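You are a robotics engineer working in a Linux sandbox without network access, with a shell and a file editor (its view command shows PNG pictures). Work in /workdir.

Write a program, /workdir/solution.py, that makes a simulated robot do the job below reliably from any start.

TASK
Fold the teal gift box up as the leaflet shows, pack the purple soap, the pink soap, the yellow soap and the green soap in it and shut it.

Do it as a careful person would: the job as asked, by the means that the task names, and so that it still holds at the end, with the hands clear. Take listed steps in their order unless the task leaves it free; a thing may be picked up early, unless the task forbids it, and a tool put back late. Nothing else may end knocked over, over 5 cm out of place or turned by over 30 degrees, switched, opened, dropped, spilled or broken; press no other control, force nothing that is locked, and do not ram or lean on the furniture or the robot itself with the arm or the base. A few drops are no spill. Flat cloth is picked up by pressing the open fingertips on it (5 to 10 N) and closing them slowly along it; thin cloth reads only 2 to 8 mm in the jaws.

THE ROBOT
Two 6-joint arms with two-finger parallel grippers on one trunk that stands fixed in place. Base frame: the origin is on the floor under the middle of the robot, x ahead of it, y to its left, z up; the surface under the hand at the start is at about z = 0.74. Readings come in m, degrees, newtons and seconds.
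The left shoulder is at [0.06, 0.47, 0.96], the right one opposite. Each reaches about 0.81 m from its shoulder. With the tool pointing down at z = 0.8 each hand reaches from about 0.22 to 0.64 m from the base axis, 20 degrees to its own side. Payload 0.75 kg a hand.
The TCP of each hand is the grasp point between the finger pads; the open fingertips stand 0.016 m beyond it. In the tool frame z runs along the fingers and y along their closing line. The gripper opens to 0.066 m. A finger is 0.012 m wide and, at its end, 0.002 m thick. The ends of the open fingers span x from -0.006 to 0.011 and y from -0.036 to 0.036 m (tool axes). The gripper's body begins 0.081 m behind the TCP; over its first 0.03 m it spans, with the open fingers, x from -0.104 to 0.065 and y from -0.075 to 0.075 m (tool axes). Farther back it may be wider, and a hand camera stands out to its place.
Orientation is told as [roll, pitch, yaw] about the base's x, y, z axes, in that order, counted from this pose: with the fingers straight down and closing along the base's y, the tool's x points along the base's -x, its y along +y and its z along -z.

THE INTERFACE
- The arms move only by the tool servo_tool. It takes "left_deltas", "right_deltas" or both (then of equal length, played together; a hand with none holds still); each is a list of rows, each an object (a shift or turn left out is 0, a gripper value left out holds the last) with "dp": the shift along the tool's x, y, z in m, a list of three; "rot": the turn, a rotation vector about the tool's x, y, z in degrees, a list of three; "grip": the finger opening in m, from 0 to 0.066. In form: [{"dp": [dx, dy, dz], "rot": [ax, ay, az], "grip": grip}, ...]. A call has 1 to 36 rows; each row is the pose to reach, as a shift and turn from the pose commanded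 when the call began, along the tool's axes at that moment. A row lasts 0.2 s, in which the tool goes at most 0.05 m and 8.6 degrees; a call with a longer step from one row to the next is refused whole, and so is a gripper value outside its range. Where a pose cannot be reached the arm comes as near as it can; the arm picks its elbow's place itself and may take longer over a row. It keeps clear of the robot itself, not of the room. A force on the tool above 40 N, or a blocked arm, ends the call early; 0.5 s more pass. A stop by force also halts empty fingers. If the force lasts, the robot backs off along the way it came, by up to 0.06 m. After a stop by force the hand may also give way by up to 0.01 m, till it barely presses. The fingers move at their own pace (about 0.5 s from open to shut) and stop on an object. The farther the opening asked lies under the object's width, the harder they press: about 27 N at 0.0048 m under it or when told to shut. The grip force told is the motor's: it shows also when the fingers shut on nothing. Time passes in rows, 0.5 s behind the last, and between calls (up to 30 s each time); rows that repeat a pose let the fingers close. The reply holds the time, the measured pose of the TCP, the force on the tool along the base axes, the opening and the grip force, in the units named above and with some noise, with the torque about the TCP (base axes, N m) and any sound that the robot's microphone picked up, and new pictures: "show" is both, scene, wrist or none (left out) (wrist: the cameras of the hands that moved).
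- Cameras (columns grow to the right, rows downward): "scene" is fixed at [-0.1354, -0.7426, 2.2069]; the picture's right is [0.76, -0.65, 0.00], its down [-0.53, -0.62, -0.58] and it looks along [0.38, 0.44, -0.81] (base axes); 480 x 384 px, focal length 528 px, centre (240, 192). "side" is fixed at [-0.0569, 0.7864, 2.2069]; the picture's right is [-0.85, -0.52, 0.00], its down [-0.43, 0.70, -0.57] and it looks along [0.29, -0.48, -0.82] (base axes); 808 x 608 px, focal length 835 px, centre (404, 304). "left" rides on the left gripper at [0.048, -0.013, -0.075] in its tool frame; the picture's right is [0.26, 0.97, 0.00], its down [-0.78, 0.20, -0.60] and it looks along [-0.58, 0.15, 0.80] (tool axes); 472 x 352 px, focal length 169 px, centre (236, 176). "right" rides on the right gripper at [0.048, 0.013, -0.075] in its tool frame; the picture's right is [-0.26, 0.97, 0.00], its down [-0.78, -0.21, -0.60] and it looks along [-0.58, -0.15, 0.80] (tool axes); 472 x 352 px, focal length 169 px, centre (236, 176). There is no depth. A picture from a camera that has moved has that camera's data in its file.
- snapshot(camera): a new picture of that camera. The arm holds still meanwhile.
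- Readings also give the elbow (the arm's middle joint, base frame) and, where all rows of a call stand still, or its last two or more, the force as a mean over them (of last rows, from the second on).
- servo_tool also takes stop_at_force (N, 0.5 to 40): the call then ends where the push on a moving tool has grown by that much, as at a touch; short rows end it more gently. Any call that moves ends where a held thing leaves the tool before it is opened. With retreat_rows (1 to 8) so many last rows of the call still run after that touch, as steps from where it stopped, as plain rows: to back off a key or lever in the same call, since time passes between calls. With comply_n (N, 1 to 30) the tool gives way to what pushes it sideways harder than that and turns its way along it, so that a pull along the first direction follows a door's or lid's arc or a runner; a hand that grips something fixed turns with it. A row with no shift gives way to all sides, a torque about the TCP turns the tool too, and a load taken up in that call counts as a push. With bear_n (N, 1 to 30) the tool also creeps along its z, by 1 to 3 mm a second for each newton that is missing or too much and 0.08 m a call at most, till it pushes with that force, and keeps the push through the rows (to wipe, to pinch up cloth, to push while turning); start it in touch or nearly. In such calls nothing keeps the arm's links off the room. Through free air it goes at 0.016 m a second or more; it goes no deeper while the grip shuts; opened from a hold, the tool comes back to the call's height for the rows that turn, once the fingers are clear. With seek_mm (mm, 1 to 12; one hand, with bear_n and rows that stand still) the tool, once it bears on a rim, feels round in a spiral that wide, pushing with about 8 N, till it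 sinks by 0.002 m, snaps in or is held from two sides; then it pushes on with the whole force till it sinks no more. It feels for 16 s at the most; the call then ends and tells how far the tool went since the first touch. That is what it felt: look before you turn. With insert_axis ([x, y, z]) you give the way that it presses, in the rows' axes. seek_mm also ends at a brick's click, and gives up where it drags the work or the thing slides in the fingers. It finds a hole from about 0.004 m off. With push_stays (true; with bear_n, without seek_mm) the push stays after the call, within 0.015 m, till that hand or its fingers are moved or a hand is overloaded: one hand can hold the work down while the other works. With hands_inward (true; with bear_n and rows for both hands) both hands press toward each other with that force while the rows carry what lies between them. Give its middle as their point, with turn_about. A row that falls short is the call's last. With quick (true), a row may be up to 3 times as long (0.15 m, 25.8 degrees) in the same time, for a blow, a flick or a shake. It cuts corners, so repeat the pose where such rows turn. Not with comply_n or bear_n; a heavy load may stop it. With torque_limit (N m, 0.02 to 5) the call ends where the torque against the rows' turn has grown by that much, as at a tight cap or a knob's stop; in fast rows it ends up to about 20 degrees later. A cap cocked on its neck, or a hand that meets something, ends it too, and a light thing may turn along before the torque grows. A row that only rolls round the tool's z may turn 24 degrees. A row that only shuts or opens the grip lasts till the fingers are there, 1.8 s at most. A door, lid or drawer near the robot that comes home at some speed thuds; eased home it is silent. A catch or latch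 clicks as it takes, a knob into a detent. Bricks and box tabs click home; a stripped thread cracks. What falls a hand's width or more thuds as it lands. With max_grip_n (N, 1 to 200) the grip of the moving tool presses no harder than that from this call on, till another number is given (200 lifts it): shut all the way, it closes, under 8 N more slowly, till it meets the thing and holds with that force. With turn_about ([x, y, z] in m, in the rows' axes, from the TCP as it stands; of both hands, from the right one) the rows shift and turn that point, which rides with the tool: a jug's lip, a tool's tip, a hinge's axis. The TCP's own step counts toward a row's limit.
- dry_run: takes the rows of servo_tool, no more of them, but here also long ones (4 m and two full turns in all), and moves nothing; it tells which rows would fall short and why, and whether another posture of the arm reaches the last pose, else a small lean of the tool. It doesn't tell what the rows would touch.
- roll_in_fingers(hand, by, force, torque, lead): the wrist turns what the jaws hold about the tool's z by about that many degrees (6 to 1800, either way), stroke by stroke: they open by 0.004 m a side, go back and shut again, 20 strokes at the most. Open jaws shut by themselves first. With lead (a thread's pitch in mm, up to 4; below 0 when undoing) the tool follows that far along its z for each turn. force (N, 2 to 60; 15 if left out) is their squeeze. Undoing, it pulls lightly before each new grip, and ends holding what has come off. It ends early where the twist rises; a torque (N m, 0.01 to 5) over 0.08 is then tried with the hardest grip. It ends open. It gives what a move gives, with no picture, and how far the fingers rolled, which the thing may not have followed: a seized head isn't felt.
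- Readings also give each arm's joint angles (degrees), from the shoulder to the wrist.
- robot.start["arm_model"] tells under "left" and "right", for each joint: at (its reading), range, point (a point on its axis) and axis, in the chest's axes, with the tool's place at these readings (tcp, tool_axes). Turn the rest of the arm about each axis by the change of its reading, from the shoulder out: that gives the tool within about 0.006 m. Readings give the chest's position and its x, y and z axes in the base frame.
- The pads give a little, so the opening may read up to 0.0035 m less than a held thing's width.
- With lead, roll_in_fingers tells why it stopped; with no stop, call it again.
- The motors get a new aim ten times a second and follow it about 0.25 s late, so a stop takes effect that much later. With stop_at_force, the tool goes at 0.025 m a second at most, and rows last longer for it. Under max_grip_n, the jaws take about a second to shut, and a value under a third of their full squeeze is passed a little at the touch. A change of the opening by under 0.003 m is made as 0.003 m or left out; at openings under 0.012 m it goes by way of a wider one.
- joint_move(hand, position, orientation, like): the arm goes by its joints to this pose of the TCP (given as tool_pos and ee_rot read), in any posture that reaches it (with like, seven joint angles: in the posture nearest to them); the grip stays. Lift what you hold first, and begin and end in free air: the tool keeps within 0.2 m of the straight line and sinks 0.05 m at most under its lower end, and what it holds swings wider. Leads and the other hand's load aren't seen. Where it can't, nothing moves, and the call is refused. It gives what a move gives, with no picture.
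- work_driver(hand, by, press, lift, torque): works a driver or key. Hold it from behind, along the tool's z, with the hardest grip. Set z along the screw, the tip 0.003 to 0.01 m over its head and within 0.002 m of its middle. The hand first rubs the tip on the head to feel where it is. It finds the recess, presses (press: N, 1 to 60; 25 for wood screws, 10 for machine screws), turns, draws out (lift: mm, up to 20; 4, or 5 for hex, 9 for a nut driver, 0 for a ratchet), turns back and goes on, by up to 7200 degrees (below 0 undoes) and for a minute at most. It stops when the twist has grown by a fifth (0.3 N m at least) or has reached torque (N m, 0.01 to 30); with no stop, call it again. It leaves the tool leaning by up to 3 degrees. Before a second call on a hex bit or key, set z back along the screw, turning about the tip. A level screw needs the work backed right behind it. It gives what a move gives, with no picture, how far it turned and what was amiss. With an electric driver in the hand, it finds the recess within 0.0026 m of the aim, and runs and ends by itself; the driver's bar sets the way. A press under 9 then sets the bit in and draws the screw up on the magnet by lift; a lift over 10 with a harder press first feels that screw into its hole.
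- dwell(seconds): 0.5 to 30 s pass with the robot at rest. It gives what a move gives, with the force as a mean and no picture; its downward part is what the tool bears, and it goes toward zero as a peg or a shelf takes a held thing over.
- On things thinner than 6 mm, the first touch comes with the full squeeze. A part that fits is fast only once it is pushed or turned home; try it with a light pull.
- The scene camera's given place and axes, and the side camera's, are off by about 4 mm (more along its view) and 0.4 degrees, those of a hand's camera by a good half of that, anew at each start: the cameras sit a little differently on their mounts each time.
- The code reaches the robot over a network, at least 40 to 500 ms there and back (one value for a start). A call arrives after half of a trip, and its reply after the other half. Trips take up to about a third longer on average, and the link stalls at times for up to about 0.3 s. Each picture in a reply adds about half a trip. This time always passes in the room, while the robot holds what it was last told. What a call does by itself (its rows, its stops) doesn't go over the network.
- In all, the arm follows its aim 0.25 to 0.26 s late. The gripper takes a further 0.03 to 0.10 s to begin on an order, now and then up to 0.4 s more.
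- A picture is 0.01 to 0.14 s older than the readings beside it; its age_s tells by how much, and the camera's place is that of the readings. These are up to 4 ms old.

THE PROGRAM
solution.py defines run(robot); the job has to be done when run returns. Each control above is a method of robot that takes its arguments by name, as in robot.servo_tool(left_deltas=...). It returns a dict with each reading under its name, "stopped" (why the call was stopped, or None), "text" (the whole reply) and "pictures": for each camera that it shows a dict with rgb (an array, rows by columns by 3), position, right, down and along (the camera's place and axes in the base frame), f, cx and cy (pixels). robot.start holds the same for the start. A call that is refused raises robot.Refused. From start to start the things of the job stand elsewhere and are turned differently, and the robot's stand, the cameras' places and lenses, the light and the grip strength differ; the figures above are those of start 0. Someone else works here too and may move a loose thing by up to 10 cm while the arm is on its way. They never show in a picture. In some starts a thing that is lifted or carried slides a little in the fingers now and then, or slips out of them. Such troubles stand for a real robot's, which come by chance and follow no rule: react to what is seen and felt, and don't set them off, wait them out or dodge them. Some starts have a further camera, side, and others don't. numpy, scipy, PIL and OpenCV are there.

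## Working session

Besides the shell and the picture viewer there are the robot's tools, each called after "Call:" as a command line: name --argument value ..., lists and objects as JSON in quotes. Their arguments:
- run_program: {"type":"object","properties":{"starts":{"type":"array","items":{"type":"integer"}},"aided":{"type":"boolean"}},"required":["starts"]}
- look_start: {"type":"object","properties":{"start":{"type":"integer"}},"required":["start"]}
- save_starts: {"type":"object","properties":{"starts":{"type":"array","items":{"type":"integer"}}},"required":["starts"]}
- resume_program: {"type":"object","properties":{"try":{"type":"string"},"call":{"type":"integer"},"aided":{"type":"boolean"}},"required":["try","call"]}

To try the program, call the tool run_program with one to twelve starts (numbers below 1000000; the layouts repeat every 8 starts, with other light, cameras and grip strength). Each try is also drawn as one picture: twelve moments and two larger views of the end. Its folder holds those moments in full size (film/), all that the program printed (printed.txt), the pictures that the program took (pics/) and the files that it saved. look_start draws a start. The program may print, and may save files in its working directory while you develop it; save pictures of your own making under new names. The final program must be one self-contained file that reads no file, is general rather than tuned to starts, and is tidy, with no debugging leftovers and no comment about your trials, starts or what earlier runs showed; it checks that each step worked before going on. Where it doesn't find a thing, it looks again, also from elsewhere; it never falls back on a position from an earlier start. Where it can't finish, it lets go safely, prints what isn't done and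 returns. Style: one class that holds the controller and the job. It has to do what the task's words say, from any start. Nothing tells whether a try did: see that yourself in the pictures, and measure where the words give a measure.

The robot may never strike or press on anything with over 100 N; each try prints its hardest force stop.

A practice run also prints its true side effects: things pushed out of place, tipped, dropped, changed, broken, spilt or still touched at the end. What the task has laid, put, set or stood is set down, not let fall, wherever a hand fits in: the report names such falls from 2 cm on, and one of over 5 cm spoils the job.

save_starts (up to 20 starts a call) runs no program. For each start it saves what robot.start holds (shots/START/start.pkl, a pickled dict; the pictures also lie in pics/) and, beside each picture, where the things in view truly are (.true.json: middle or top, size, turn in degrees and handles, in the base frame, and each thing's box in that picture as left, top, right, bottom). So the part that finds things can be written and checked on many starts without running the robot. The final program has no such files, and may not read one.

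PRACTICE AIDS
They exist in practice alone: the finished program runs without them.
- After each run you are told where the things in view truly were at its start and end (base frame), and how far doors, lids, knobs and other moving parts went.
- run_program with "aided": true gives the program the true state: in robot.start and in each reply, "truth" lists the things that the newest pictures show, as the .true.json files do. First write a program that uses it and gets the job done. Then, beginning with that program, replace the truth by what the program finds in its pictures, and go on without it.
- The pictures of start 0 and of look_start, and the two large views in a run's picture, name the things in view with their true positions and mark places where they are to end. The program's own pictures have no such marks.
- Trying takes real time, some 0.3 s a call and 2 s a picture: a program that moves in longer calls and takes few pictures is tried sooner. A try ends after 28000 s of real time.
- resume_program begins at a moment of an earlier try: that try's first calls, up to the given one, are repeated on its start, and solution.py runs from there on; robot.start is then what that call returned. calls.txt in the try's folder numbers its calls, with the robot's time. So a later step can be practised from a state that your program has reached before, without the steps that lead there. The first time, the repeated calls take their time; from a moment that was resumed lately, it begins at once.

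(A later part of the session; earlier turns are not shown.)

```bash
cd /workdir && sed -n 1340,1627p solution.py
```

```text
        return self.folds["back"] + self.folds["lid"]

    # ---- the soaps ----

    def in_box_frame(self, place):
        axes, origin = self.box_frame()
        return (axes.T @ (place[:3] - origin))[:2]

    def over_floor(self, x, y):
        """The place at the height of the tray's floor that has this x and y in the box frame."""
        axes, origin = self.box_frame()
        return np.r_[origin + axes @ [x, y, CARD], self.box[3]]

    def in_tray(self, place, margin=0.0):
        return np.all(np.abs(self.in_box_frame(place)) - margin < [0.06, 0.117])

    def by_wall(self, place):
        """Whether a soap at a place in the tray leaves a finger no room beside it."""
        return self.in_tray(place) and abs(self.in_box_frame(place)[1]) > 0.081

    def by_lid(self, place):
        """Whether a place outside the tray is so near it that a hand there would sweep its raised lid."""
        x, y = self.in_box_frame(place)
        near = abs(y) < np.interp(x, [0.02, 0.06], [0.155, 0.205])
        return near and self.folds["back"] > 20 and not self.in_tray(place)

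    def in_the_way(self, name, margin=0.0):
        """Whether a soap reaches by more than the margin into the room that the folding needs."""
        x, y, _, yaw = self.soaps[name]
        return abs(y) - np.abs(turn(Z, yaw)[1]) @ SOAP / 2 < CLEAR - margin

    def drag_soap(self, hand, place):
        """Press on a soap and draw it toward the middle: it leaves a wall, and falls flat if it stood on its edge."""
        def at(y, z):
            return self.pose(hand, (0, y, z), 0, 5, 180, 0, frame=place)
        self.travel({hand: at(0, 0.046)}, 0.06)
        self.follow({hand: [at(0, 0.046)] * 14 + [at(-0.03, 0.046)]}, step=0.003, hold=2, bear_n=3)
        self.set_adrift(hand)
        self.resync(hand)
        self.follow({hand: [self.raised(self.goal[hand], 0.07)]}, hold=2, free=True)

    def take_soap(self, name):
        """Look at a soap from close by and grip it. Gives the hand, and a function that
        makes its goal with the soap that high over some frame."""
        def at(frame, height, grip=None, back=0.0):
            return self.pose(hand, (-back, 0, 0.007 + height), 0, lean, 180, grip, frame=frame)
        hand = "left" if self.soaps[name][1] > 0 else "right"
        for _ in range(3):
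            last = self.soaps[name]
            for lean, skew in GRASPS:
                soap = last + [0, 0, 0, skew]
                if all(self.reaches(hand, at(soap + [0.01, 0, 0, 0], height)) for height in (0, 0.07)):
                    break
            self.travel({hand: at(soap, 0.06, OPEN, (lean - 15) / 1000)}, 0.07, hold=2)
            if not self.find_soap(name, [self.shot(hand)]):
                raise Trouble("the %s soap is not where it was" % name)
            if self.by_lid(self.soaps[name]):
                raise Trouble("the %s soap lies too near the lid" % name)
            if self.by_wall(self.soaps[name]):
                x, y = self.in_box_frame(self.soaps[name])
                self.drag_soap(hand, self.over_floor(x, SIGN[hand] * min(abs(y) - 0.004, 0.099)))
                raise Trouble("the %s soap lay against the wall" % name)
            moved = (self.soaps[name] - last + 90) % 180 - 90
            if np.all(np.abs(moved) < [0.02, 0.02, 1, 15]):
                break
        soap, inside = soap + moved, self.in_tray(self.soaps[name])
        opening = 0.048 if inside else OPEN if skew else 0.06
        self.follow({hand: [at(soap, 0.03, opening), at(soap, CARD * inside)]}, step=0.01, hold=2)
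        self.grasp([hand], 15, 0.012, 0.045)
        self.carrier = hand
        return hand, at

    def lift_soap(self, hand):
        """Lift the held soap as little as clears the other soaps or, at the tray, its wall; gives the height."""
        height = 0.05 if self.in_tray(self.true_pose(hand)[0], 0.03) else 0.025
        self.follow({hand: [self.raised(self.goal[hand], 0.007 + height)]}, step=0.015)
        return height

    def set_down(self, hand, goal):
        self.check_grip([hand], 0.012, 0.045)
        held = self.width(hand)
        self.follow({hand: [goal]}, step=0.006, hold=2)
        lost, self.carrier = self.width(hand) < held - 0.008, None
        self.release([hand], max(self.width(hand), held) + 0.007)
        self.follow({hand: [self.eased(hand), self.raised(self.goal[hand], 0.07)]})
        if lost:
            raise Trouble("the soap left the fingers on its way down")

    def lay_aside(self, name, hand, at):
        """Take the held soap to the nearest free place beside the room that the folding needs."""
        def rank(place):
            taken = (self.by_lid(place) or np.linalg.norm(rims - place[:2], axis=1).min() < 0.06
                     or np.linalg.norm(others - place[:2], axis=1).min() < 0.085)
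            return taken, np.linalg.norm(place[:2] - here)
        here, rims = self.true_pose(hand)[0][:2], self.rim_points()[:, :2]
        others = np.array([place[:2] for other, place in self.soaps.items() if other != name])
        place = min((np.array([x, SIGN[hand] * y, self.box[2], 0]) for x in self.edge + np.arange(0.07, 0.33, 0.02)
                     for y in CLEAR + np.arange(0.04, 0.2, 0.02)), key=rank)
        self.follow({hand: [at(place, self.lift_soap(hand))]}, step=0.015)
        on_edge = self.width(hand) < FLAT
        self.set_down(hand, at(place, -0.001))
        if on_edge:
            self.drag_soap(hand, place)

    def park_soap(self, name):
        """Move a soap out of the way; if the lid is too near it, the tray is first slid aside."""
        if self.by_lid(self.soaps[name]):
            y = self.soaps[name][1]
            self.move_tray(self.edge + 0.105, np.clip(y - np.copysign(0.235, y), -0.12, 0.12), 0)
        self.lay_aside(name, *self.take_soap(name))

    def clear_table(self):
        """Find the soaps and move those that lie in the way."""
        for _ in range(8):
            self.find_soaps(list(SOAP_HUES))
            names = [name for name in SOAP_HUES if self.in_the_way(name)]
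            if not names:
                self.inspect()
                return
            self.attempt(self.park_soap, names[0])
        raise Trouble("the soaps cannot be moved out of the way")

    def carry_in(self, hand, at, slot):
        """Carry the held soap low to the tray's side, lift it over the wall and lay it in that slot."""
        by_box = partial(self.over_floor, 0.004)
        self.check_grip([hand], FLAT, 0.045)
        self.lift_soap(hand)
        if not self.in_tray(self.true_pose(hand)[0], 0.03):
            self.follow({hand: [at(by_box(SIGN[hand] * 0.21), 0.023)]}, step=0.015, hold=2)
            self.check_grip([hand], 0.012, 0.045)
            last = self.box
            self.look()
            if not self.stands_at(last):
                raise Trouble("the box has moved")
            self.follow({hand: [at(by_box(SIGN[hand] * 0.16), height) for height in (0.023, 0.048)]}, step=0.015)
        for height in (0.048, 0.06):  # a soap that hangs low catches on the wall and pushes the box
            self.follow({hand: [self.raised(self.goal[hand], 0.01 + height), at(by_box(slot), height)]},
                        step=0.015, hold=2)
            self.check_grip([hand], 0.012, 0.045)
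            last = self.box
            with suppress(Trouble):
                self.look(hands=[OTHER[hand]])
            if np.all(np.abs(self.box - last) < [0.009, 0.009, 1, 5]):
                self.box = last
                self.set_down(hand, at(by_box(slot), -0.001))
                return
        raise Trouble("the soap does not get over the wall")

    def pack_soap(self, name, slot):
        """Take a soap to its slot or, where that goes wrong, back to a free place on the table."""
        hand, at = self.take_soap(name)
        try:
            self.carry_in(hand, at, slot)
        except Trouble:
            if self.carrier and self.width(hand) > 0.012:
                self.lay_aside(name, hand, at)
            raise

    def filled_slots(self, laid):
        """Find every soap, in the tray first if it was fetched; gives the one that was laid in each filled slot."""
        shots, filled = [self.shot(hand) for hand in HANDS], {}
        outside = [name for name in SOAP_HUES
                   if not (name in laid and self.find_soap(name, shots, True) and self.in_tray(self.soaps[name]))]
        if outside:
            self.find_soaps(outside)
            self.rise_to(self.over_box)
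        for name in set(laid) - set(outside):
            x, y = self.in_box_frame(self.soaps[name])
            slot = SLOTS[np.argmin(np.abs(y - SLOTS))]
            skew = (self.soaps[name][3] - self.box[3] + 90) % 180 - 90
            if np.all(np.abs([x - 0.004, y - slot, skew]) < laid[name] * np.array([0.018, 0.013, 25])):
                filled[slot] = name
        return filled

    def pack(self):
        """Lay the soaps in a row, from the tray's middle outward, till all are seen in their slots."""
        laid = {}  # for each soap that was fetched, how often running it was set down as planned
        for rounds_left in range(16, -1, -1):
            self.move_tray(self.edge + 0.105, 0, 0)
            filled = self.filled_slots(laid)
            name = next((name for name in SOAP_HUES if name not in filled.values()), None)
            if name is None or not rounds_left:
                break
            slot = max((slot for slot in SLOTS if slot not in filled), key=lambda y: y * self.soaps[name][1] > 0)
            packed = not self.by_lid(self.soaps[name]) and self.attempt(self.pack_soap, name, slot)
            laid[name] = laid.get(name, 0) + 1 if packed else 0
            self.inspect()
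            if not packed and self.by_lid(self.soaps[name]):
                self.attempt(self.park_soap, name)
                self.inspect()
        for name, place in self.soaps.items():
            if not self.in_tray(place):
                raise Trouble("the %s soap is not in the box" % name)

    # ---- the job ----

    def attempt(self, step, *arguments):
        """Try a step, and back off if it goes wrong; tells whether it ran through."""
        try:
            step(*arguments)
            return True
        except Trouble as trouble:
            print("%s: %s" % (step.__name__.replace("_", " "), trouble))
            self.back_off()
            return False

    def fold(self, creases, step, *arguments):
        """Repeat a step till it is seen to have worked. For each crease that it moves,
        creases holds the angle to expect and the least that will do."""
        def short():
            return [name for name, (_, least) in creases.items() if self.folds[name] < least]
        wanted = {name: angle for name, (angle, _) in creases.items()}
        for _ in range(4):
            before = {name: self.folds[name] for name in wanted}
            halfway = {name: (before[name] + wanted[name]) / 2 for name in wanted}
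            guesses = (wanted, before, halfway) if self.attempt(step, *arguments) else (before, halfway, wanted)
            shots = self.inspect(*guesses)
            if short():
                self.attempt(self.look_closer, shots, guesses)
            if any(self.find_soap(name, shots) and self.in_the_way(name, 0.02) for name in SOAP_HUES):
                self.attempt(self.clear_table)
            if not short():
                return
        raise Trouble("the %s does not stay folded" % short()[0])

    def prepare(self):
        if not any(self.attempt(self.survey) for _ in range(3)):
            raise Trouble("the flat box is not found")
        self.clear_table()

    def fold_sides(self):
        for hand in HANDS:
            self.fold({hand + " side": (20, 10), hand + " front ear": (6, ANY)}, self.start_side, hand)
        for hand in HANDS:
            self.fold({hand + " side": (76, 64)}, self.fold_side, hand)

    def fold_all_ears(self):
        for ears in (("left front ear", "right back ear"), ("left back ear", "right front ear")):
            self.fold(dict.fromkeys(ears, (85, 60)), self.fold_ears, dict(zip(HANDS, ears)))

    def fold_front(self):
        self.fold({"front": (40, 26)}, self.raise_front, "left")

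    def lock(self):
        creases = {"front": (90, 78), **dict.fromkeys(("top", "inner", "left side", "right side"), (90, ANY))}
        self.fold(creases, self.lock_front, cycle(HANDS))
        self.folds.update(dict.fromkeys(creases, 90))

    def fold_flaps(self):
        for hand in HANDS:
            self.fold({hand + " wing": (98, 90)}, self.fold_flap, hand, hand + " wing", 161)
        self.fold({"tuck": (66, 42)}, self.fold_flap, "right", "tuck", 124)

    def fold_back(self):
        self.fold({"back": (45, 30)}, self.raise_back)

    def shut(self):
        for _ in range(5):
            self.attempt(self.shut_lid)
            angle = self.settled_lid()
            if 145 < angle <= 175:
                self.attempt(self.press_lid)
                angle = self.settled_lid()
            if angle > 170:
                return
        raise Trouble("the lid does not stay shut")

    def stages(self):
        return (("find the box and the soaps", self.prepare), ("fold the sides up", self.fold_sides),
                ("fold the ears in", self.fold_all_ears), ("fold the front wall up", self.fold_front),
                ("roll the inner wall over", self.lock), ("fold the lid's flaps", self.fold_flaps),
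                ("fold the back wall up", self.fold_back), ("pack the soaps", self.pack), ("shut the lid", self.shut))

    def work(self):
        stages = self.stages()
        for number, (_, stage) in enumerate(stages):
            try:
                stage()
            except Trouble as trouble:
                print("Giving up: %s. Not done: %s." % (trouble, ", ".join(name for name, _ in stages[number:])))
                self.back_off()
                self.attempt(self.rise_to, self.over_box)
                return
        print("The box is folded, packed and shut.")


def run(robot):
    BoxPacker(robot).work()
```

```bash
cd /workdir && grep -n "cannot reach" -B22 -A6 solution.py | sed -n 1,90p; head -3 runs/141_start101/calls.txt | cut -c1-200
```

```text
436-        return tilt, roll * Z
437-
438-    def follow(self, paths, step=0.025, swing=5.5, **options):
439-        """Lead the hands in step through lists of goals (true TCP position, rotation, grip, push)."""
440-        length = max(len(path) for path in paths.values())
441-        last = {hand: self.goal[hand] for hand in paths}
442-        tracks = {hand: [] for hand in paths}
443-        for index in range(length):
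444-            goals = {hand: path[min(index, len(path) - 1)] for hand, path in paths.items()}
445-            tips = {hand: [goal[0] + goal[1] @ TIP for goal in (last[hand], goals[hand])] for hand in paths}
446-            turns = {hand: self.tilt_and_roll(hand, last[hand], goals[hand]) for hand in paths}
447-            count = 1 + int(max(max(np.linalg.norm(tips[hand][1] - tips[hand][0]) / step,
448-                                    np.degrees(np.linalg.norm(sum(turns[hand]))) / swing,
449-                                    np.linalg.norm(goals[hand][3] - last[hand][3]) / 2.1) for hand in paths))
450-            for hand, (position, rotation, grip, push) in goals.items():
451-                _, from_rotation, from_grip, from_push, joints = last[hand]
452-                grip = from_grip if grip is None else grip
453-                for part in np.arange(1, count + 1) / count:
454-                    axes = from_rotation @ from_vector(turns[hand][0] * part) @ from_vector(turns[hand][1] * part)
455-                    tip = tips[hand][0] + (tips[hand][1] - tips[hand][0]) * part
456-                    joints, possible = self.solve_joints(hand, tip - axes @ TIP, axes, joints)
457-                    if not possible:
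458:                        raise Trouble("the %s hand cannot reach %s" % (hand, np.round(position, 3)))
459-                    give = self.give(hand, joints, from_push + (push - from_push) * part)
460-                    tracks[hand].append((joints - self.offset[hand], from_grip + (grip - from_grip) * part, give))
461-                last[hand] = (position, rotation, grip, push, joints)
462-        self.goal.update(last)
463-        return self.play(tracks, **options)
464-
1 4.5 s servo_tool
2 4.7 s snapshot
3 4.9 s snapshot
```

```bash
cd /workdir && cmp solution.py runs/141_start110/solution.py && cmp solution.py runs/140_start87/solution.py && echo "solution.py is the file that was tried"; python3 -m py_compile solution.py && echo compiles; grep -c "^class " solution.py; grep -n -i -E "#.*(trial|run [0-9]|start [0-9]|todo|debug|earlier)" solution.py; grep -n -E "^(import|from) " solution.py
```

```text
solution.py is the file that was tried
compiles
2
10:import re
11:from contextlib import suppress
12:from functools import partial
13:from itertools import cycle
15:import cv2
16:import numpy as np
17:from scipy.ndimage import map_coordinates
18:from scipy.optimize import least_squares
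19:from scipy.spatial.transform import Rotation
```

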